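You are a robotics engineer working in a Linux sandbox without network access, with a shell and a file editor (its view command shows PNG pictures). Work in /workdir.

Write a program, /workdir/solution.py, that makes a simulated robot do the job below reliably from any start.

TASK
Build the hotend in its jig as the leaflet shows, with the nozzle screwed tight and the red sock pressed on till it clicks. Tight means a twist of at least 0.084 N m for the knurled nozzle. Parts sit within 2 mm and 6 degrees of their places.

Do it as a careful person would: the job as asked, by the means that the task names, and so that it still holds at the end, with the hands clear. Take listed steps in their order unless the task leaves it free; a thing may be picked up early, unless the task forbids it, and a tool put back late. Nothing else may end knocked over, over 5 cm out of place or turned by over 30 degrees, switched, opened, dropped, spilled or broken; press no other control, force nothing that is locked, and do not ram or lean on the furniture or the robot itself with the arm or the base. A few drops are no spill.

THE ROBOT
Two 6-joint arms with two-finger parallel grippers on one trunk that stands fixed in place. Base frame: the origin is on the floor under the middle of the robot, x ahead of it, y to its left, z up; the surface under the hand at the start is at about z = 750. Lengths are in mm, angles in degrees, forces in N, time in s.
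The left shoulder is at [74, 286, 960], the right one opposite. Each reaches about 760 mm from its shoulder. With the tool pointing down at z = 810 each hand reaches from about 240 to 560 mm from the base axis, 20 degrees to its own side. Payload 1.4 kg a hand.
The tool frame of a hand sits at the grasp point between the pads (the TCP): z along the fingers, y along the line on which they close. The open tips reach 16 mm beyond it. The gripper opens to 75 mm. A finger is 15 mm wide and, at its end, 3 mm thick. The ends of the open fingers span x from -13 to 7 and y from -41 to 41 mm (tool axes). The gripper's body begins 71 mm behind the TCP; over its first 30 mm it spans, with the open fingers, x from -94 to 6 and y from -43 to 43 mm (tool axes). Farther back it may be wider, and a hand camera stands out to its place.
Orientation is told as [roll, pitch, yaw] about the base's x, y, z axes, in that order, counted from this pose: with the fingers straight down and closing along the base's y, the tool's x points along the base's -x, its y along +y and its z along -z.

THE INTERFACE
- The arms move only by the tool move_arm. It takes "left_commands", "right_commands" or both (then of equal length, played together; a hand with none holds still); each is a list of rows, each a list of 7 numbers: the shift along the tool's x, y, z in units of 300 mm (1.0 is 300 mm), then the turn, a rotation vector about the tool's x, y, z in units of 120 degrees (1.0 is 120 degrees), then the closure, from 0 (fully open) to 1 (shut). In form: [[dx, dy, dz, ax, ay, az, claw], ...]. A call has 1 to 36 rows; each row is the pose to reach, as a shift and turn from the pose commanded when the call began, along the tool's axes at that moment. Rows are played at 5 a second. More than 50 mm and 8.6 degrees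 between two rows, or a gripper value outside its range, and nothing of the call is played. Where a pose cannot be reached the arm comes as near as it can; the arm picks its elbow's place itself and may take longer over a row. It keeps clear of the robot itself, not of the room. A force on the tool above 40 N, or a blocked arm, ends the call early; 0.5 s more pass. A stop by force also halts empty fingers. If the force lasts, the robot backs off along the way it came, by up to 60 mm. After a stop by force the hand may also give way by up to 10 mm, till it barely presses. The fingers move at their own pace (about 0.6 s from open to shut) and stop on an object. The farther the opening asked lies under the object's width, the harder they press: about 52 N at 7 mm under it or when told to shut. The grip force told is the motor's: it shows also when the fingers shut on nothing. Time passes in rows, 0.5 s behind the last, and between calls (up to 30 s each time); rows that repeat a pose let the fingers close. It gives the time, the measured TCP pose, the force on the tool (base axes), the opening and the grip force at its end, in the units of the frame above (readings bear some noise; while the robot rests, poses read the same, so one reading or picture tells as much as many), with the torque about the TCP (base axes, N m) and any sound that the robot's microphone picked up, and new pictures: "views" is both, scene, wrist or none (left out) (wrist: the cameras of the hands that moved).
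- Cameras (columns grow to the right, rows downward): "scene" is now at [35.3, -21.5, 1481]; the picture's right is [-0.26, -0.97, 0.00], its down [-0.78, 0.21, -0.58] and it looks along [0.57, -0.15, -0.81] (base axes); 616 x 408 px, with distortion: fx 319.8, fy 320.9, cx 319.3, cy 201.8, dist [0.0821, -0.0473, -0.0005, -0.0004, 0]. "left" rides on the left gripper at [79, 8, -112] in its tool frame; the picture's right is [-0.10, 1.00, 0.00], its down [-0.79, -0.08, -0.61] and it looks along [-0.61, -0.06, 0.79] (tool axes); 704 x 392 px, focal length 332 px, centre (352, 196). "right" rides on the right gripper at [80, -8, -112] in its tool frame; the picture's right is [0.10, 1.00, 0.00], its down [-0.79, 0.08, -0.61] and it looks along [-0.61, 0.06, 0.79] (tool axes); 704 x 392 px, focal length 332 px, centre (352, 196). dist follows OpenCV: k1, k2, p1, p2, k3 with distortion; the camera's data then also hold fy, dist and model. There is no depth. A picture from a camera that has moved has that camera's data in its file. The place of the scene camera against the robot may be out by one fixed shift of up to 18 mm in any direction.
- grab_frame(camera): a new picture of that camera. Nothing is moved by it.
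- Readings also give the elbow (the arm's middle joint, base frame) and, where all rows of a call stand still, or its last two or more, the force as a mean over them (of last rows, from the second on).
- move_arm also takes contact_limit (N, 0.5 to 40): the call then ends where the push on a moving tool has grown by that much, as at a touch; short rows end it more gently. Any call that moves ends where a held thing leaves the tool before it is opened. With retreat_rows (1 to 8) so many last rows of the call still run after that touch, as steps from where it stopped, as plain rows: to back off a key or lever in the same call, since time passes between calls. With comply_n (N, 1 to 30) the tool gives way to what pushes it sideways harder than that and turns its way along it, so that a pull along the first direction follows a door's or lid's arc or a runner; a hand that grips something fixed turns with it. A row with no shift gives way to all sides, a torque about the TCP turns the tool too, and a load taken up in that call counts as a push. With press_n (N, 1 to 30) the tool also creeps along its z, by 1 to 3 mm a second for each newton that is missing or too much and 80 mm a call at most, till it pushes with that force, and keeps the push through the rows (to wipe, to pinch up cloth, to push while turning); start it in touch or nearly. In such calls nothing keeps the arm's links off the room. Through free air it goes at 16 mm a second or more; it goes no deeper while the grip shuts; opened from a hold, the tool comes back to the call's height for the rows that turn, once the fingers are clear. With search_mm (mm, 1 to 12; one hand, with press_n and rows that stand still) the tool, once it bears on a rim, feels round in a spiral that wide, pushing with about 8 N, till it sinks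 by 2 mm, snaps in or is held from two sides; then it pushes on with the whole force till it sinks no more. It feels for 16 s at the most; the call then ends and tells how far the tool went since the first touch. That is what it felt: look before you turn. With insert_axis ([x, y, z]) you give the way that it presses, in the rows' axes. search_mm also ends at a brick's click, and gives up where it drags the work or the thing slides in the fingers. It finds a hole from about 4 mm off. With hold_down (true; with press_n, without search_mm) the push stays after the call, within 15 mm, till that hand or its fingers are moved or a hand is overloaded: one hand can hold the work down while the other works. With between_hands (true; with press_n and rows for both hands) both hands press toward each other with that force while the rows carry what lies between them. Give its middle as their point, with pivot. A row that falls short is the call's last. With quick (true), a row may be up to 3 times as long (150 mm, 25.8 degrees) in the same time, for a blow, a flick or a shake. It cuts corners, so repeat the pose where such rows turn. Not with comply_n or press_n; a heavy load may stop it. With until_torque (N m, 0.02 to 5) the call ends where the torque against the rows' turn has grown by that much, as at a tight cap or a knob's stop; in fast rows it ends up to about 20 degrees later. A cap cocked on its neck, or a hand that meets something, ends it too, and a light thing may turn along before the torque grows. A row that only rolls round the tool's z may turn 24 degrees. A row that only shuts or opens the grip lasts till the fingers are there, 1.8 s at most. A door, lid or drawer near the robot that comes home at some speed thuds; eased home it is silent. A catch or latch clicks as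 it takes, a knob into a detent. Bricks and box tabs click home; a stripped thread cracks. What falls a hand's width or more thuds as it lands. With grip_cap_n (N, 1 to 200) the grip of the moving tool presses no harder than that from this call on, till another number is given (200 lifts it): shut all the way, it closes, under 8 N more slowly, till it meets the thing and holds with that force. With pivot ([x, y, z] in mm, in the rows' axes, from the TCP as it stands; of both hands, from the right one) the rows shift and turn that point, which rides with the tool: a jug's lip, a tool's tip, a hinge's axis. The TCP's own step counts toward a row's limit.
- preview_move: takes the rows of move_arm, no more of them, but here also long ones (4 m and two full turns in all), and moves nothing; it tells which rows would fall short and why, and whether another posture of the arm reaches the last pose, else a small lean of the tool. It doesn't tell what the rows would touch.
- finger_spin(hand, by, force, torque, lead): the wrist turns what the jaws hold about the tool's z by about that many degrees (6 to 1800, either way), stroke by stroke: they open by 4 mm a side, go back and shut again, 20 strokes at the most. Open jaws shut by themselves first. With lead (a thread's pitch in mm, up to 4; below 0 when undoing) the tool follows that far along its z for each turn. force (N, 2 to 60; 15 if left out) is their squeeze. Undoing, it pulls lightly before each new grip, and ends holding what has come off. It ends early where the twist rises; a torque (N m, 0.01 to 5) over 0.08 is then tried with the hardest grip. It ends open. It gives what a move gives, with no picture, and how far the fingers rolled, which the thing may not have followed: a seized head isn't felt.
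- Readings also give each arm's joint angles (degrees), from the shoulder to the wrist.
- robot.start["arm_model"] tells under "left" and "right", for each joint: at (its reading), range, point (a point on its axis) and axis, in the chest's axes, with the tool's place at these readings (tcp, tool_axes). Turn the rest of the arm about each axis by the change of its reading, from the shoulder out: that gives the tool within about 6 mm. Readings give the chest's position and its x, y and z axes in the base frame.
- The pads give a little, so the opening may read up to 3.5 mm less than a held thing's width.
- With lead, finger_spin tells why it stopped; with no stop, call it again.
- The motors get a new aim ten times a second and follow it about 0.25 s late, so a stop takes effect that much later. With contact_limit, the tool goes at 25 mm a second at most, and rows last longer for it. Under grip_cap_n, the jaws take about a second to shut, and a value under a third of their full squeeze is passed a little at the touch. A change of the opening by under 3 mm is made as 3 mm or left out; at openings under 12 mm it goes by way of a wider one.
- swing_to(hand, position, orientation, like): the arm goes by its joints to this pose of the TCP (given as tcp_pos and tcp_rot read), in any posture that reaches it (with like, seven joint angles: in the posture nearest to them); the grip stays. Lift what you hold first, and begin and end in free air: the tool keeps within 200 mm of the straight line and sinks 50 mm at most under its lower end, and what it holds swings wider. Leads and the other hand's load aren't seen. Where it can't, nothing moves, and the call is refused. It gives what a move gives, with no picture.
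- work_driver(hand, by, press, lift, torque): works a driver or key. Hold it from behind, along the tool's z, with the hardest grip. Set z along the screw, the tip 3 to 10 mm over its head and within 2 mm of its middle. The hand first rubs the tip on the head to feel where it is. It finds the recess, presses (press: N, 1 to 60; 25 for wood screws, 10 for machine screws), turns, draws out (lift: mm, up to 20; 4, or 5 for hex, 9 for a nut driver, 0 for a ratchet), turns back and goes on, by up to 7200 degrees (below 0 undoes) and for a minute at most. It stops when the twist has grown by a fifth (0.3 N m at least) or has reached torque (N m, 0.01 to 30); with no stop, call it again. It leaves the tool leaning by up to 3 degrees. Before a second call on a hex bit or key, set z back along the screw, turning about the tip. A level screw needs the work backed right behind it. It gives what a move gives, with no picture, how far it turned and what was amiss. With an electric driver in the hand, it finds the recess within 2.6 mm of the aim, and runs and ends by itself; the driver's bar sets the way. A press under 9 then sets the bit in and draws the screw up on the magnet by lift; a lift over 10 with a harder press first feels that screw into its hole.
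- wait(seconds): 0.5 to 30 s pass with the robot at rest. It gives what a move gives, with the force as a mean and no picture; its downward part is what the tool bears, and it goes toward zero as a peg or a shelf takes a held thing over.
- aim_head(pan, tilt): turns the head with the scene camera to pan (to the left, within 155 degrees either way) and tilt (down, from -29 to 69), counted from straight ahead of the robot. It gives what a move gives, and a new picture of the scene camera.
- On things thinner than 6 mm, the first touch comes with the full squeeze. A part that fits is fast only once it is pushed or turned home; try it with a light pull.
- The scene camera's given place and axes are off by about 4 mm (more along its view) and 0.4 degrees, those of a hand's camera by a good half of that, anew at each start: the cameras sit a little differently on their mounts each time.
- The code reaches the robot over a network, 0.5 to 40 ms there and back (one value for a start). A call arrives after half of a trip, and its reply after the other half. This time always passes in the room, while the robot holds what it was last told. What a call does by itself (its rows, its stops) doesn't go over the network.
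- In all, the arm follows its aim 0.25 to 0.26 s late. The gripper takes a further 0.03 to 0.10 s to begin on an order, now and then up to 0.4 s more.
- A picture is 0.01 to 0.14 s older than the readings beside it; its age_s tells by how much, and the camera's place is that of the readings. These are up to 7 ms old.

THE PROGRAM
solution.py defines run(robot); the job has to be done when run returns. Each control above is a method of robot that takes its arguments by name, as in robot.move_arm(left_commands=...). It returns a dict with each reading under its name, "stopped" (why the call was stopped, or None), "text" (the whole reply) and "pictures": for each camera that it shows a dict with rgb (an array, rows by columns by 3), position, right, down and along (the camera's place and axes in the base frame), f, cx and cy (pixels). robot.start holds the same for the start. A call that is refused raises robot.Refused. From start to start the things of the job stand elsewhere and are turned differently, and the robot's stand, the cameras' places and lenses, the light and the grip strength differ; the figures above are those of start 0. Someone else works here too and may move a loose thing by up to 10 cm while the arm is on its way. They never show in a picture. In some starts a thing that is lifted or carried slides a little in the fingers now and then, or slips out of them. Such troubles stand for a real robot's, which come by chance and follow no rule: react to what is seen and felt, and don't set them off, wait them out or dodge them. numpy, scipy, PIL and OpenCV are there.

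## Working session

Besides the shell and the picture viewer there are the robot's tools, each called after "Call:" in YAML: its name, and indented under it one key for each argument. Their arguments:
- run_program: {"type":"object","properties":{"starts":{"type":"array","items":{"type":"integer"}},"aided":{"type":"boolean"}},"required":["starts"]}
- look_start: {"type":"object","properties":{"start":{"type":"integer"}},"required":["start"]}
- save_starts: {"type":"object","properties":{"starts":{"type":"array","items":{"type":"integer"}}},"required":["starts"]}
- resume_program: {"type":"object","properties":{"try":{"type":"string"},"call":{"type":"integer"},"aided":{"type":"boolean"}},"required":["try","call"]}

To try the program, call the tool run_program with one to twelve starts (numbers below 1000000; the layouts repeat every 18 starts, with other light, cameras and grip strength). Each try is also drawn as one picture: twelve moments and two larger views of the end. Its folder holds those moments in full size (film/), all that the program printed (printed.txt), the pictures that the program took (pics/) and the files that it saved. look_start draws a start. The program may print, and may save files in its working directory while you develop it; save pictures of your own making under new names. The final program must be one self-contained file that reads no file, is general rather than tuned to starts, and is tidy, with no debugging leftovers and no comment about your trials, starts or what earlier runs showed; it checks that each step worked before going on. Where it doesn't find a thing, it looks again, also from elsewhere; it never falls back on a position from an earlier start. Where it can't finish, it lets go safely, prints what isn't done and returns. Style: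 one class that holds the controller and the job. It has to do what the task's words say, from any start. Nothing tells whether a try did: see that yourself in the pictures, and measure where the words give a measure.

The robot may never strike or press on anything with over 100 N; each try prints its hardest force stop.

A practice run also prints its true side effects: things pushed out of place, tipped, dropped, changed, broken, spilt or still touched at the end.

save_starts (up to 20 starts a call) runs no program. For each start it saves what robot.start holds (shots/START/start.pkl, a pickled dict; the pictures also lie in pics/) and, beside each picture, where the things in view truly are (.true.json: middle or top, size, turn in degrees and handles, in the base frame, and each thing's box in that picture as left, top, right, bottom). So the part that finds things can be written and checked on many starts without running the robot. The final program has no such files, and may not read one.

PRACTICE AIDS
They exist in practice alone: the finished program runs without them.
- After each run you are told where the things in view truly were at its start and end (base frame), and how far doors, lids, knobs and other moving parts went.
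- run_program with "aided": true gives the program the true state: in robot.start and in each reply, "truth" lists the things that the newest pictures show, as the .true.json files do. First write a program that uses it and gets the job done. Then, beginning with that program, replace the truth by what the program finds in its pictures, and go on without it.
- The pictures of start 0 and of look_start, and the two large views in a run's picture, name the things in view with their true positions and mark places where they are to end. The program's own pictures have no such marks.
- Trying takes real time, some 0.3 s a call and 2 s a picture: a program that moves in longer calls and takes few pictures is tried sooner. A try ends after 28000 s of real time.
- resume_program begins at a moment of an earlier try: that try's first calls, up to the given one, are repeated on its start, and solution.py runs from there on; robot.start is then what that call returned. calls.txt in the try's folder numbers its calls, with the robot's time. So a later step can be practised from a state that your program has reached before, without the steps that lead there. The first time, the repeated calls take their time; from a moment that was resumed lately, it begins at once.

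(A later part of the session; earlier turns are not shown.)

```bash
cd /workdir; cp -r src src_old4; wc -l src/*.py
```

```text
  115 src/a_geo.py
   64 src/b_shapes.py
   77 src/c_arm.py
  167 src/d_sight.py
  169 src/e_belief.py
  105 src/e_search.py
  114 src/f_plan.py
  718 src/g_job.py
 1529 total
```

```bash
cd /workdir; cat src/a_geo.py src/b_shapes.py src/c_arm.py
```

```text
import cv2
import numpy as np
from scipy.spatial.transform import Rotation

X, Y, Z = np.eye(3)


def turn(axis, degrees):
    return Rotation.from_rotvec(np.asarray(axis, float) * np.radians(degrees)).as_matrix()


def rotvec(rotation):
    return Rotation.from_matrix(rotation).as_rotvec()


def frame(position=(0, 0, 0), rotation=np.eye(3)):
    pose = np.eye(4)
    pose[:3, :3], pose[:3, 3] = rotation, position
    return pose


def inverse(pose):
    return frame(-pose[:3, :3].T @ pose[:3, 3], pose[:3, :3].T)


def apply(pose, points):
    return np.asarray(points) @ pose[:3, :3].T + pose[:3, 3]


def shifted(pose, shift):
    return frame(pose[:3, 3] + shift, pose[:3, :3])


def nudged(pose, step):
    """The pose shifted by step[:3] and turned about its own origin by step[3:] (radians), in outer axes."""
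    return frame(pose[:3, 3] + step[:3], Rotation.from_rotvec(step[3:]).as_matrix() @ pose[:3, :3])


def offset(pose, other):
    """The step that nudges `other` into `pose`."""
    return np.r_[pose[:3, 3] - other[:3, 3], rotvec(pose[:3, :3] @ other[:3, :3].T)]


def unit(vectors):
    vectors = np.asarray(vectors, float)
    return vectors / np.maximum(np.linalg.norm(vectors, axis=-1, keepdims=True), 1e-9)


def circle(radius, z, y=0.0, count=24):
    angles = (np.arange(count) + 0.5) * 2 * np.pi / count
    radius = radius * 1.005
    return np.c_[radius * np.cos(angles), y + radius * np.sin(angles), np.full(count, z)]


def oblong(length, width, z, y=0.0, corner=0.0):
    if not corner:
        return np.array([[a * length / 2, y + b * width / 2, z] for a, b in ((1, 1), (-1, 1), (-1, -1), (1, -1))])
    angles = np.radians([0, 30, 60, 90])
    centres = oblong(length - 2 * corner, width - 2 * corner, z, y)
    return np.array([centre + corner * np.array([np.cos(a + k * np.pi / 2), np.sin(a + k * np.pi / 2), 0])
                     for k, centre in enumerate(centres) for a in angles])


def capped(*loops):
    """The loops of a solid: those given, with both ends closed."""
    return [np.broadcast_to(loops[0].mean(0), loops[0].shape), *loops, np.broadcast_to(loops[-1].mean(0), loops[0].shape)]


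def slab(length, width, low, high, y=0.0, corner=0.0):
    return capped(oblong(length, width, low, y, corner), oblong(length, width, high, y, corner))


def lathe(*profile, y=0.0, count=24):
    return [circle(radius, z, y, count) for radius, z in profile]


class Shape:
    """A body made of skins, each a (material, loops) pair with quadrangles between its successive loops."""

    def __init__(self, *skins):
        self.skins, triangles, materials, edges, normals = skins, [], [], [], []
        for material, loops in skins:
            here = np.array(loops, float)
            ahead = np.roll(here, -1, 1)
            a, b, c, d = here[:-1], ahead[:-1], ahead[1:], here[1:]
            normal = unit(np.cross(c - a, d - b))
            both = np.concatenate([np.stack([a, b, c], 2), np.stack([a, c, d], 2)]).reshape(-1, 3, 3)
            both = both[np.linalg.norm(np.cross(both[:, 1] - both[:, 0], both[:, 2] - both[:, 0]), axis=1) > 1e-6]
            triangles.append(both)
            materials += [material] * len(both)
            before = np.concatenate([-normal[:1], normal])
            after = np.concatenate([normal, -normal[-1:]])
            edges += [np.stack([here, ahead], 2), np.stack([a, d], 2)]
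            normals += [np.stack([before, after], 2), np.stack([np.roll(normal, 1, 1), normal], 2)]
        self.triangles, self.materials = np.concatenate(triangles), np.array(materials)
        edges, normals = (np.concatenate([part.reshape(-1, 2, 3) for part in parts]) for parts in (edges, normals))
        bend = (normals[:, 0] * normals[:, 1]).sum(1)
        real = (np.linalg.norm(edges[:, 1] - edges[:, 0], axis=1) > 1e-6) & (bend < 0.9999)
        self.edges, self.normals, self.sharp = edges[real], normals[real], bend[real] < 0.8
        self.corners = np.unique(self.triangles.reshape(-1, 3).round(2), axis=0)

    def skins_at(self, pose):
        return [(material, [apply(pose, loop) for loop in loops]) for material, loops in self.skins]


def cast(triangles, rays):
    """Depth and index of the first triangle (camera frame) met by each ray (x, y, 1)."""
    a, b, c = triangles.transpose(1, 0, 2)
    sides = np.stack([np.cross(b, c), np.cross(c, a), np.cross(a, b)])
    volume = (a * sides[0]).sum(1)
    sides = (sides / np.where(np.abs(volume) < 1e-9, 1e-9, volume)[:, None]).transpose(0, 2, 1)
    u, v, w = np.float32(rays) @ np.float32(sides)
    nearness = (u + v + w) * (np.minimum(np.minimum(u, v), w) >= 0)
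    index = nearness.argmax(1)
    return 1 / np.maximum(nearness[np.arange(len(rays)), index], 1e-6), index
from a_geo import *

METAL, GREY, BLACK, TEAL, WHITE, COPPER, BRASS, RED, BLUE, PLAIN = range(10)


def moved(loops, x, y=0.0):
    return [loop + [x, y, 0] for loop in loops]


def on_edge(loops):
    return [loop[:, [0, 2, 1]] for loop in loops]


def tube(outer, inner, low, high):
    return lathe((outer, low), (outer, high), (inner, high), (inner, low))


def cut_wall(height, gap, front, back, half=18.5, radius=12.5, centre=16.7):
    """A wall of the shroud, with its round opening that is cut through to the top."""
    start = np.arcsin(gap / 2 / radius)
    inner = [(radius * np.sin(a), centre + radius * np.cos(a)) for a in np.linspace(start, 2 * np.pi - start, 17)]
    inner = [(gap / 2, height), *inner, (-gap / 2, height)]
    outer = [(half, height)] * 4 + [(half, 0)] * 5 + [(0, 0)] + [(-half, 0)] * 5 + [(-half, height)] * 4
    return capped(*[np.array([[x, front, z], [u, front, w], [u, back, w], [x, back, z]])
                    for (x, z), (u, w) in zip(inner, outer)])


def fingers(width):
    cuts = ((16, 5.6, -7.2, 2.6, 0.1), (-10.7, 5.65, -29.8, 7.37, 0.83), (-42, 6.1, -58.7, 20, 3), (-62, 6.1, -90, 27, 3))
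    return Shape(*[(PLAIN, capped(*[np.array([[edge, side * width / 2, z], [back, side * (width / 2 + inner), z],
                                              [back, side * (width / 2 + inner + 2), z],
                                              [edge, side * (width / 2 + outer), z]])
                                    for z, edge, back, outer, inner in cuts])) for side in (1, -1)],
                 (PLAIN, moved(slab(100, 104, -80, -62), -44)))


# Each shape stands on z = 0, the way up that it has in the hotend, with the fan's side toward -y.
SHAPES = {
    'jig': Shape(
        (GREY, slab(90, 70, 1.3, 15.5)), (GREY, slab(30, 5, 30, 45, 27.3)), (PLAIN, slab(58, 8.7, 15, 15.6, -27.3)),
        (GREY, [oblong(length, width, z, 7.8, corner) for length, width, z, corner in (
            (50.2, 44.2, 15.5, 2.5), (50.2, 44.2, 30.7, 2.5), (36.8, 31.5, 30.7, 0.3), (36.8, 31.5, 28, 0.3), (1, 1, 28, 0.3))]),
        (BLACK, lathe((8, 28.05), (0, 28.05), y=7.8))),
    'tray': Shape(
        (BLUE, [oblong(319.4 - 2 * inset, 95.6 - 2 * inset, z, 0, 7 - inset) for inset, z in (
            (0, 0.8), (0, 8.4), (0.3, 9.1), (0.9, 9.6), (1.6, 9.6), (2.2, 9.1), (2.5, 8.4), (2.5, 4))] + [oblong(1, 1, 4, 0, 0.3)]),
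        (PLAIN, moved(tube(11, 8.1, 4, 16.2), 125)), (PLAIN, moved(tube(9.1, 6.5, 4, 8.2), -80, 18)),
        (PLAIN, moved(tube(6.2, 3.5, 4, 26), -108, -18)),
        (PLAIN, moved([oblong(36.6, 16.2, 4), oblong(36.6, 16.2, 10.3), oblong(31.7, 11.4, 10.3), oblong(31.7, 11.4, 4)], 5))),
    'cooler': Shape(
        (METAL, lathe((0, 0), (6.5, 0), (6.5, 12.6))), (METAL, slab(36, 30, 12.6, 15, 0, 1.75)),
        *[(METAL, slab(28, 22, 42.5 - 3.62 * k, 44.6 - 3.62 * k, 0, 1.75)) for k in range(8)], (PLAIN, slab(22, 16, 15, 43.6)),
        (METAL, lathe((5.7, 44.6), (5.7, 47.6), (2.8, 47.6))), (PLAIN, lathe((2.8, 47.6), (2.8, 44.7), (0, 44.7)))),
    'shroud': Shape(
        (TEAL, cut_wall(26.8, 14.5, 17.9, 21)), (TEAL, cut_wall(26.8, 14.5, -7.6, -4.3)), (TEAL, cut_wall(22.8, 21.7, -21, -17.8)),
        *[(TEAL, moved(slab(4.2, 22.2, 0, 26.8, 6.8), 16.4 * side)) for side in (1, -1)],
        *[(TEAL, moved(slab(3.2, 10.2, 0, 22.8, -12.7), 16.9 * side)) for side in (1, -1)], (TEAL, slab(30.6, 10.2, 0, 2.8, -12.7))),
    'fan': Shape((BLACK, on_edge(slab(30, 30, -5, 5, 15, 3))), (METAL, on_edge(lathe((5.8, -5.1), (0, -5.1), y=15)))),
    'ring': Shape((WHITE, lathe((5.9, 0), (9, 0), (9, 9.9), (5.9, 9.9))), (PLAIN, lathe((5.9, 9.9), (5.9, 0)))),
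    'core': Shape((COPPER, lathe((3.6, 0), (5.5, 0), (5.5, 4), (10, 4), (10, 15.7), (3.6, 15.7))), (PLAIN, lathe((3.6, 15.7), (3.6, 0)))),
    'nozzle': Shape((METAL, lathe((0, 0), (2.6, 0), (2.6, 30.1))),
                    (BRASS, lathe((2.6, 30.1), (6.45, 30.1), (6.45, 38.5), (2.9, 38.5), (2.9, 40.6), (0.5, 44), (0, 44)))),
    'sock': Shape((RED, lathe((10.2, 0), (13, 0), (13, 21.8), (4, 21.8))), (PLAIN, lathe((4, 21.8), (4, 19), (10.2, 19), (10.2, 0)))),
}
from a_geo import *

DOWN = np.diag([-1.0, 1.0, -1.0])
SIDES = {'left': -1, 'right': 1}
JOINT_RANGE = np.radians([[-148, -88, 23, -88, 2, -118], [173, 118, 175, 88, 178, 118]])
SHOULDER_OUT, UPPER_ARM, FOREARM, WRIST_DROP = 20.0, 264.0, np.array([245.0, 0.0, 60.0]), 74.0
TCP_FROM_WRIST = np.array([44.0, 0.0, 166.0])
LINK_WEIGHTS = np.array([12.8, 9.8, 4.4, 3.9, 7.8])
# How far a joint stays behind its command when it moves up and down, and the slack behind its sensor.
LAG_UP, LAG_DOWN = np.radians([[0.27, 0.6, 0.5, 0.3, 0.33, 0.4], [0.27, 0.9, 0.52, 0.42, 0.35, 0.38]])
STIFFNESS = np.array([80, 80, 80, 10, 10, 10])
FLEX = np.array([0, 0, 0, 0.08, 0.08, 0])
SLACK = np.radians([0.12, 0, 0, 0, 0.03, 0.06])


def spins(axis, angles):
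    """Rotation matrices about one axis, for angles of any shape (radians)."""
    cross = np.cross(np.eye(3), axis)
    angles = np.asarray(angles)[..., None, None]
    return np.eye(3) + np.sin(angles) * cross + (1 - np.cos(angles)) * (cross @ cross)


def links(hand, joints):
    """The tool's pose, and a point on and the direction of each joint's axis, against the arm's stand."""
    side = SIDES[hand]
    heading = spins(Z, side * joints[0])
    upper, fore, wrist = heading @ spins(Y, np.cumsum(joints[1:4]) - np.radians([0, 90, 180]))
    tool = wrist @ spins(X, -side * (joints[4] - np.pi / 2)) @ spins(Z, -side * joints[5]) @ DOWN
    points = np.cumsum([0 * X, heading @ X * SHOULDER_OUT, upper @ Z * UPPER_ARM, fore @ FOREARM,
                        -wrist @ Z * WRIST_DROP, 0 * X], 0)
    axes = np.array([side * Z, *[heading @ Y] * 3, -side * wrist @ X, side * tool @ Z])
    return frame(points[5] + tool @ TCP_FROM_WRIST, tool), points, axes


def solve(hand, poses):
    """Joint angles for tool poses against the arm's stand; the elbow comes out straight for those too far off."""
    wrist = poses[..., :3, 3] - poses[..., :3, :3] @ TCP_FROM_WRIST
    heading = np.arctan2(wrist[..., 1], wrist[..., 0])
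    rest = spins(Z, -heading) @ poses[..., :3, :3] @ DOWN
    lean = np.arctan2(rest[..., 0, 2], rest[..., 2, 2])
    roll = -np.arcsin(np.clip(rest[..., 1, 2], -1, 1))
    twist = np.arctan2(rest[..., 1, 0], rest[..., 1, 1])
    out = np.hypot(wrist[..., 0], wrist[..., 1]) - SHOULDER_OUT + WRIST_DROP * np.sin(lean)
    up = wrist[..., 2] + WRIST_DROP * np.cos(lean)
    length = np.linalg.norm(FOREARM)
    bend = np.arccos(np.clip((out ** 2 + up ** 2 - UPPER_ARM ** 2 - length ** 2) / (2 * UPPER_ARM * length), -1, 1))
    shoulder = np.arctan2(out, up) - np.arctan2(length * np.sin(bend), UPPER_ARM + length * np.cos(bend))
    elbow = bend + np.arctan2(FOREARM[2], FOREARM[0])
    side = SIDES[hand]
    return np.stack([side * heading, shoulder, elbow, lean + np.pi - shoulder - elbow, np.pi / 2 - side * roll,
                     -side * twist], -1)


def leeway(joints):
    """Degrees left to the nearest end of a joint's range."""
    return np.degrees(np.minimum(joints - JOINT_RANGE[0], JOINT_RANGE[1] - joints).min(-1))


def gravity_load(hand, joints):
    """The torque (N m) with which the arm's weight loads each joint."""
    tool, points, axes = links(hand, joints)
    centres = np.r_[(points[1:4] + points[2:5]) / 2, points[5:], [apply(tool, [-44, 0, -100])]]
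    levers = np.einsum('jmk,jk->jm', np.cross(centres - points[:, None], -Z), axes) / 1000
    return np.triu(levers, -1) @ LINK_WEIGHTS


def drift(hand, joints, point):
    """Which way a point (against the stand) slides over the bench for each millimetre that it is pushed up."""
    _, points, axes = links(hand, joints)
    way = give(hand, joints, point, Z) @ np.cross(axes, point - points)
    return way / way[2] - Z


def give(hand, joints, point, force):
    """How far the joints' aims must lie beyond their places for a point (against the stand) to push with a force."""
    _, points, axes = links(hand, joints)
    return np.cross(axes, point - points) @ force / 1000 / STIFFNESS
```

```bash
cd /workdir; cat src/d_sight.py src/e_belief.py
```

```text
from b_shapes import *
from numpy.lib.stride_tricks import sliding_window_view

PAD = 48
# Per material: mean and spread of log(R/G), log(B/G) and log brightness, against the bench top.
COLOURS = {
    METAL: ((-0.05, 0.19, -0.1), (0.08, 0.1, 0.7)), GREY: ((-0.06, 0.2, -0.55), (0.07, 0.08, 0.5)),
    BLACK: ((-0.05, 0.2, -1.5), (0.15, 0.22, 0.45)), TEAL: ((-1.1, 0.17, -0.7), (0.42, 0.15, 0.8)),
    WHITE: ((-0.05, 0.25, 0.4), (0.08, 0.1, 0.45)), COPPER: ((0.6, -0.3, -0.7), (0.22, 0.25, 0.9)),
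    BRASS: ((0.3, -0.75, -0.8), (0.17, 0.33, 1.0)), RED: ((1.3, 0.22, -0.5), (0.4, 0.18, 0.7)),
    BLUE: ((-0.42, 0.85, -0.4), (0.2, 0.25, 0.6)),
}


class View:
    """A picture of a hand camera, prepared for matching shapes to it. Poses here are in the camera's frame."""

    def __init__(self, picture, white):
        self.rgb = picture['rgb'].astype(np.float32)
        self.focal, self.centre = picture['f'], np.array([picture['cx'], picture['cy']]) - 0.5
        self.size = np.array(self.rgb.shape[1::-1])
        self.tones = np.sqrt(self.rgb * np.float32(110 / white) + 25) * 20
        smooth = cv2.GaussianBlur(self.tones, (0, 0), 0.7)
        across, down = cv2.Sobel(smooth, -1, 1, 0) / 8, cv2.Sobel(smooth, -1, 0, 1) / 8
        xx, xy, yy = (np.einsum('ijk,ijk->ij', a, b) for a, b in ((across, across), (across, down), (down, down)))
        maps = [(xx - yy) / (xx + yy + 50), 2 * xy / (xx + yy + 50)]
        logs = np.log((cv2.GaussianBlur(self.rgb, (0, 0), 0.7) / white).astype(np.float32) + 0.08)
        self.colour = logs @ np.float32([[1, 0, 1 / 3], [-1, -1, 1 / 3], [0, 1, 1 / 3]])
        for material in range(PLAIN):
            mean, spread = np.float32(COLOURS[material])
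            distance = np.square((self.colour - mean) / spread) @ np.ones(3, np.float32)
            maps.append(1 / (1 + np.square(distance / 5)))
        self.maps = np.pad(np.array(maps), ((0, 0), (PAD, PAD), (PAD, PAD)))

    def project(self, points):
        return points[..., :2] / np.maximum(points[..., 2:], 1) * self.focal + self.centre

    def rays(self, pixels):
        return np.c_[(pixels - self.centre) / self.focal, np.ones(len(pixels))]

    def outline(self, shape, pose, others, count=320):
        """Points on the shape's visible edges, the edges' directions, the materials on either side, and the
        share of the edges that is neither hidden by other shapes nor outside the picture."""
        edges, normals = apply(pose, shape.edges), shape.normals @ pose[:3, :3].T
        facing = (normals * edges[:, :1]).sum(2)
        drawn = np.flatnonzero((shape.sharp | (facing.prod(1) < 0)) & (edges[..., 2].min(1) > 20))
        ends = self.project(edges[drawn])
        lengths = np.linalg.norm(ends[:, 1] - ends[:, 0], axis=1)
        spacing = max(1.5, lengths.sum() / (2 * count))
        places = np.arange(spacing / 2, lengths.sum(), spacing)
        k = np.searchsorted(np.cumsum(lengths), places)
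        along = shape.edges[drawn[k], 1] - shape.edges[drawn[k], 0]
        points = shape.edges[drawn[k], 1] - along * ((np.cumsum(lengths)[k] - places) / lengths[k])[:, None]
        seen = apply(pose, points)
        pixels, across = self.project(seen), unit(ends[k, 1] - ends[k, 0])[:, ::-1] * [1, -1]
        triangles = apply(pose, shape.triangles)
        depth, hit = (a.reshape(2, -1) for a in cast(triangles, self.rays(np.r_[pixels + across * 0.05, pixels - across * 0.05])))
        planes = unit(np.cross(triangles[:, 1] - triangles[:, 0], triangles[:, 2] - triangles[:, 0]))[hit]
        sides = np.where(depth < 1e5, shape.materials[hit], -1)
        good = (depth.min(0) > seen[:, 2] - 0.3) & ((np.abs(depth[0] - depth[1]) > 0.8) | (sides[0] != sides[1])
                                                    | (np.abs((planes[0] * planes[1]).sum(1)) < 0.85))
        total = max(good.sum(), 1)
        good &= ((pixels > 3) & (pixels < self.size - 4)).all(1)
        for other, where in others:
            corners = self.project(apply(where, other.corners))
            near = np.flatnonzero(good & ((pixels > corners.min(0)) & (pixels < corners.max(0))).all(1))
            if len(near):
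                good[near] = cast(apply(where, other.triangles), self.rays(pixels[near]))[0] > seen[near, 2] - 1
        return points[good], unit(along[good]), sides.T[good], good.sum() / total

    def trace(self, outline, pose):
        """Where an outline's points lie in the camera frame and in the picture, and the edges' normals there."""
        seen = apply(pose, outline[0])
        pixels = self.project(seen)
        return seen, pixels, unit(self.project(seen + outline[1] @ pose[:3, :3].T * 0.1) - pixels)[:, ::-1] * [1, -1]

    def template(self, outline, pose):
        """Map index, pixel and weight of all that should be seen of an outline: edges and colours beside them."""
        _, pixels, across = self.trace(outline, pose)
        sides, count = outline[2], len(pixels)
        own = np.where(sides < 0, sides[:, ::-1], sides)
        weight = np.where(own == PLAIN, 0, np.where(sides < 0, -0.5, 0.5))
        return (np.r_[np.zeros(count, int), np.ones(count, int), 2 + own.T.ravel() % PLAIN],
                np.r_[pixels, pixels, pixels + 1.8 * across, pixels - 1.8 * across],
                np.r_[across[:, 0] ** 2 - across[:, 1] ** 2, 2 * across.prod(1), weight.T.ravel()] / count)

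    def slide(self, outline, pose, reach):
        """The best match when the pose is slid across the picture by up to `reach` pixels."""
        index, pixels, weight = self.template(outline, pose)
        reach = int(np.clip(reach, 1, PAD))
        corner = np.clip(np.round(pixels).astype(int) + PAD - reach, 0, self.size + 2 * (PAD - reach) - 1)
        windows = sliding_window_view(self.maps, (2 * reach + 1,) * 2, (1, 2))[index, corner[:, 1], corner[:, 0]]
        scores = np.tensordot(weight.astype(np.float32), windows, 1)
        shift = np.array(np.unravel_index(scores.argmax(), scores.shape))[::-1] - reach
        middle = pixels.mean(0)
        before, after = unit(self.rays(np.array([middle, middle + shift])))
        return scores.max(), Rotation.from_rotvec(np.cross(before, after)).as_matrix()

    def sample(self, index, pixels):
        """The values of maps at pixels."""
        cells = np.clip(np.round(pixels).astype(int) + PAD, 0, self.size + 2 * PAD - 1)
        return self.maps[index, cells[..., 1], cells[..., 0]]

    def plainness(self, outline, pose):
        """How plainly an outline shows: by edges on it rather than beside it, by the contrast and the colour along
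        its silhouette, and by its size."""
        _, pixels, across = self.trace(outline, pose)
        before, on, after = (np.mean(self.sample(0, at) * (across[:, 0] ** 2 - across[:, 1] ** 2) + self.sample(1, at) * 2 * across.prod(1))
                             for at in (pixels - 3 * across, pixels, pixels + 3 * across))
        rim = outline[2].min(1) < 0
        own, inward = outline[2][rim].max(1), across[rim] * np.where(outline[2][rim, 1:] < 0, 1, -1)
        if not (own != PLAIN).any():
            return 0.0
        inside, outside = (cv2.remap(self.colour, np.float32([pixels[rim] + inward * step]), None, cv2.INTER_LINEAR)[0]
                           for step in (2, -2.5))
        contrast = np.square(inside - outside) @ [1, 1, 0.25]
        colour = self.sample(2 + own % PLAIN, pixels[rim] + 1.8 * inward)[own != PLAIN].mean()
        area = cv2.contourArea(cv2.convexHull(np.float32(pixels))) + 1
        return on - (before + after) / 4 + np.mean(contrast / (contrast + 0.15 ** 2)) + 0.4 * colour + 0.15 * np.log(area / 1800)

    def edges_near(self, outline, pose, steps):
        """How an outline's points move across their edges as the pose is nudged, and for each of some steps along their
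        normals: the exact place of an edge of the picture, how clear it is (0 to 1), and the odds that it is the one.
        On a silhouette, an edge at which the shape's colour ends is the likelier."""
        seen, pixels, across = self.trace(outline, pose)
        lines = pixels[:, None] + np.pad(steps, 2, 'reflect', reflect_type='odd')[:, None] * across[:, None]
        profile = sum(cv2.remap(self.tones, np.float32(lines + aside * across[:, None, ::-1] * [1, -1]), None,
                                cv2.INTER_CUBIC, borderMode=cv2.BORDER_REPLICATE) for aside in (-1, 0, 1)) / 3
        slope = np.linalg.norm(profile[:, 2:] - profile[:, :-2], axis=2)
        before, here, after = slope[:, :-2], slope[:, 1:-1], slope[:, 2:]
        places = steps + 0.5 * np.clip((after - before) / np.maximum(2 * (2 * here - before - after), 1e-6), -0.5, 0.5)
        clear = (here >= before) * (here > after) * here ** 2 / (here ** 2 + 10 ** 2)
        sides, own = outline[2], outline[2].max(1)
        colour = np.pad(self.sample(2 + own[:, None] % PLAIN, lines), ((0, 0), (1, 1)), 'edge')
        inward = ((sides[:, 1] < 0) * 1.0 - (sides[:, 0] < 0)) * (own != PLAIN)
        ending = np.maximum((colour[:, 6:] - colour[:, :-6]) * inward[:, None], 0)
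        lever = np.c_[across, -(across * seen[:, :2] / seen[:, 2:]).sum(1)] * self.focal / seen[:, 2:]
        return np.c_[lever, np.cross(seen - pose[:3, 3], lever)], places, clear, clear * (1 + 4 * ending)


def refine(sights, pose, expected, certainty, spreads, tries=1):
    """Draw a pose onto the edges in one or more (view, outline) pairs, ever more sharply, from many nudges at once.
    Gives the best pose, the edges' evidence as normal equations for a further nudge, and how well they are met."""
    reach = round(3 * spreads[0] + 2)
    steps = np.arange(-reach, reach + 0.1, 0.5)
    jacobian, places, clear, odds = map(np.concatenate, zip(*[view.edges_near(outline, pose, steps) for view, outline in sights]))
    products = np.einsum('mi,mj->mij', jacobian, jacobian).reshape(-1, 36)
    scatter = np.linalg.inv(products.mean(0).reshape(6, 6) / spreads[0] ** 2 * 2 + certainty)
    nudges = np.random.default_rng(0).normal(size=(tries, 6)) @ np.linalg.cholesky(scatter).T
    nudges[0], home = 0, offset(expected, pose)

    def blurred(values, spread):
        return values @ np.exp(-0.5 * ((steps[:, None] - steps) / spread) ** 2)

    def cells():
        return np.arange(len(jacobian)), np.clip(np.round((nudges @ jacobian.T + reach) * 2).astype(int), 0, 4 * reach)

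    for spread in spreads:
        near = blurred(odds, spread) + 1e-9
        aims, weights = blurred(odds * places, spread) / near, near / (near + 0.5) * 0.5 / spread ** 2
        for _ in range(3):
            at = cells()
            evidence, pull = (weights[at] @ products).reshape(-1, 6, 6), (weights * aims)[at] @ jacobian
            nudges = np.linalg.solve(evidence + certainty, (pull + certainty @ home)[..., None])[..., 0]
    met = np.minimum(blurred(clear, 0.66), 1)[cells()].mean(1)
    k = np.argmax(met - 0.003 * np.einsum('ki,ij,kj->k', nudges - home, certainty, nudges - home))
    return nudged(pose, nudges[k]), evidence[k], pull[k] - evidence[k] @ nudges[k], met[k]
from c_arm import *
from d_sight import *
from collections import Counter, namedtuple
from scipy.linalg import block_diag

DEGREE = np.pi / 180
# How well a shape fits (2 to 3 where it is there), the share of it in sight, its pose and the information on that.
Fit = namedtuple('Fit', 'score share seen evidence')


def spread(x, y, z, roll, pitch, yaw, axes=np.eye(3)):
    """Covariance of a pose, from standard deviations (mm, degrees) along and about the given axes."""
    root = block_diag(axes, axes * DEGREE) * [x, y, z, roll, pitch, yaw]
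    return root @ root.T


def about(pivot, covariance):
    """The covariance of a pose, from that of a point which rides with it at `pivot` from its origin."""
    lever = np.eye(6)
    lever[:3, 3:] = np.cross(np.eye(3), pivot)
    return lever @ covariance @ lever.T


class Belief:
    """A Kalman filter over the arms' errors and the poses of things. A thing's pose is held against its
    parent: the room (None), a hand or another thing."""

    def __init__(self, stands):
        self.values, self.parents, self.covariance = {}, {}, np.zeros((0, 0))
        self.joints, self.slack, self.flex = {}, dict.fromkeys(stands, np.zeros(6)), dict.fromkeys(stands, np.zeros(6))
        for hand, stand in stands.items():
            self.put((hand, 'stand'), stand, spread(2, 2, 1.5, 0.35, 0.35, 0))
            self.put((hand, 'offset'), np.zeros(6), np.diag(np.radians([0.7, 1.2, 1.2, 2, 2, 2]) ** 2))
            self.put((hand, 'sag'), np.radians([0, 0, -0.1, 1, 0.5, 0]), np.diag(np.radians([0, 0.15, 0.15, 0.5, 1, 0]) ** 2))

    def slot(self, key):
        return 6 * list(self.values).index(key) + np.arange(6)

    def put(self, key, value, covariance, parent=None):
        if key not in self.values:
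            self.covariance = np.pad(self.covariance, (0, 6))
        self.values[key], self.parents[key] = value, parent
        self.covariance[self.slot(key)] = self.covariance[:, self.slot(key)] = 0
        self.loosen(key, covariance)

    def loosen(self, key, covariance):
        self.covariance[np.ix_(self.slot(key), self.slot(key))] += covariance

    def doubt_arm(self, hand):
        self.loosen((hand, 'offset'), np.diag(np.radians([0.3, 0.4, 0.4, 0.8, 0.8, 0.8]) ** 2))

    def arm_read(self, hand, joints):
        """Note new joint readings. The play in the joints is forgotten as far as they have moved."""
        key, full = (hand, 'play'), np.radians([0.05, 0.08, 0.08, 0.22, 0.22, 0.2]) ** 2
        if key not in self.values:
            self.put(key, np.zeros(6), np.diag(full))
        else:
            keep = np.exp(-np.abs(joints - self.joints[hand]) / (3 * DEGREE))
            self.values[key] = self.values[key] * keep
            self.covariance[self.slot(key)] *= keep[:, None]
            self.covariance[:, self.slot(key)] *= keep
            self.loosen(key, np.diag(full * (1 - keep ** 2)))
            self.slack[hand] = np.clip(self.slack[hand] + self.joints[hand] - joints, -SLACK, SLACK)
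        self.joints[hand] = joints

    def joint_error(self, hand, joints, values):
        return values[hand, 'offset'] + values[hand, 'play'] + values[hand, 'sag'] * gravity_load(hand, joints)

    def joints_for(self, hand, poses):
        """The joint readings (slack aside) at which the tool would truly be at these poses."""
        joints = solve(hand, inverse(self.values[hand, 'stand']) @ poses)
        return joints - self.joint_error(hand, joints if joints.ndim == 1 else self.joints[hand], self.values)

    def pose(self, key, values=None):
        """Where a hand's tool, a camera or a thing truly is."""
        values = values or self.values
        if key is None:
            return np.eye(4)
        if key in SIDES:
            joints = self.joints[key] + self.slack[key] + self.flex[key] + self.joint_error(key, self.joints[key], values)
            return values[key, 'stand'] @ links(key, joints)[0]
        return self.pose(self.parents[key], values) @ values[key]

    def chain(self, key):
        if key in SIDES:
            return [(key, error) for error in ('stand', 'offset', 'sag', 'play')]
        return [] if key is None else [key] + self.chain(self.parents[key])

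    def relative(self, key, base):
        """A pose against another, its Jacobian and its covariance."""
        def pose(values):
            return inverse(self.pose(base, values)) @ self.pose(key, values)

        here, jacobian = pose(self.values), np.zeros((6, len(self.covariance)))
        for entry in set(self.chain(key)) ^ set(self.chain(base)):
            for column, step in zip(self.slot(entry), np.eye(6) * 1e-4):
                jacobian[:, column] = offset(pose({**self.values, entry: self.stepped(entry, step)}), here) / 1e-4
        return here, jacobian, jacobian @ self.covariance @ jacobian.T

    def stepped(self, key, step):
        value = self.values[key]
        return nudged(value, step) if value.ndim == 2 else value + step

    def learn(self, key, base, measured, evidence):
        """Take in a measurement of one pose against another, with its information matrix."""
        first, total = dict(self.values), np.zeros(len(self.covariance))
        for _ in range(2):
            here, jacobian, covariance = self.relative(key, base)
            gain = self.covariance @ jacobian.T @ np.linalg.solve(np.eye(6) + evidence @ covariance, evidence)
            total = gain @ (offset(measured, here) + jacobian @ total)
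            self.values = first
            self.values = {entry: self.stepped(entry, total[self.slot(entry)]) for entry in first}
        self.covariance = self.covariance - gain @ jacobian @ self.covariance
        self.covariance = (self.covariance + self.covariance.T) / 2


def match(view, shape, expected, covariance, others, tries=24):
    """The best fit of a shape near its expected pose, by its edges and colours."""
    outline, unseen = view.outline(shape, expected, others), Fit(0.0, 0.0, expected, np.zeros((6, 6)))
    if len(outline[0]) < 20 or outline[3] < 0.25:
        return unseen
    centre, covariance = apply(expected, shape.corners.mean(0)), covariance + spread(*[0.8] * 6)
    sideways = np.linalg.svd(centre[None])[2][1:]
    lever = np.c_[sideways, np.cross(centre - expected[:3, 3], sideways)]
    lateral = lever @ covariance @ lever.T
    reach = 3 * np.sqrt(np.linalg.eigvalsh(lateral)[-1]) * view.focal / centre[2] + 2
    rest = covariance - covariance @ lever.T @ np.linalg.solve(lateral + np.eye(2) * 1e-3, lever @ covariance)
    sizes, axes = np.linalg.eigh(rest)
    steps = np.random.default_rng(0).normal(size=(tries, 6)) * np.sqrt(np.abs(sizes)) @ axes.T * 1.3
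    guesses = []
    for step in [np.zeros(6), *steps]:
        pose = nudged(expected, step)
        score, shift = view.slide(outline, pose, reach)
        guesses.append((score, frame(rotation=shift) @ pose))
    certainty, fits = np.linalg.inv(covariance), []
    blur = np.std([view.project(apply(nudged(expected, step), outline[0])) for step in steps], 0).mean()
    for _, pose in sorted(guesses, key=lambda guess: -guess[0])[:3]:
        pose, _, _, met = refine([(view, outline)], pose, expected, certainty, np.geomspace(np.clip(blur, 1.5, 6), 0.8, 4), 24)
        away = offset(pose, expected)
        fits.append((met - 0.003 * away @ certainty @ away, pose))
    pose = max(fits, key=lambda fit: fit[0])[1]
    outline = view.outline(shape, pose, others)
    if len(outline[0]) < 20:
        return unseen
    pose = refine([(view, outline)], pose, expected, certainty, (1.5, 1, 0.8), 32)[0]
    pose, evidence, pull, met = refine([(view, outline)], pose, expected, certainty, (0.8, 0.7))
    evidence = evidence + np.linalg.inv(spread(*[100] * 6))
    measured = nudged(pose, np.linalg.solve(evidence, pull))
    ray = np.linalg.svd(centre[None])[2].T
    depth = 0.1 * centre[2] ** 2 / view.focal / np.ptp(shape.corners, axis=0).max() + 0.001 * centre[2]
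    evidence = np.linalg.inv(np.linalg.inv(evidence) + spread(depth, 0.1, 0.1, 0.15, 0.3, 0.3, ray))
    return Fit(met + view.plainness(outline, pose) + 0.2 * outline[3], outline[3], measured, evidence)


def match_fingers(views, expected, covariance):
    """The tool's pose against its camera and the information on it, from the fingers' silhouettes."""
    sights = []
    for view in views:
        points, along, sides, _ = view.outline(view.fingers, expected, [], 400)
        rim = (sides.min(1) < 0) & (points[:, 2] > -38)
        sights.append((view, (points[rim], along[rim], sides[rim])))
    certainty, fits = np.linalg.inv(covariance), []
    for depth in np.arange(-12, 12.1, 1.5):
        for view, outline in sights:
            pose = shifted(expected, Z * depth)
            pose = frame(rotation=view.slide(outline, pose, 12)[1]) @ pose
            fits.append(refine(sights, pose, expected, certainty, (2, 1.2, 0.8, 0.7)))
    pose, evidence, pull, _ = max(fits, key=lambda fit: fit[3])
    return nudged(pose, np.linalg.solve(evidence, pull)), np.linalg.inv(np.linalg.inv(evidence) + spread(*[0.15] * 6))
```

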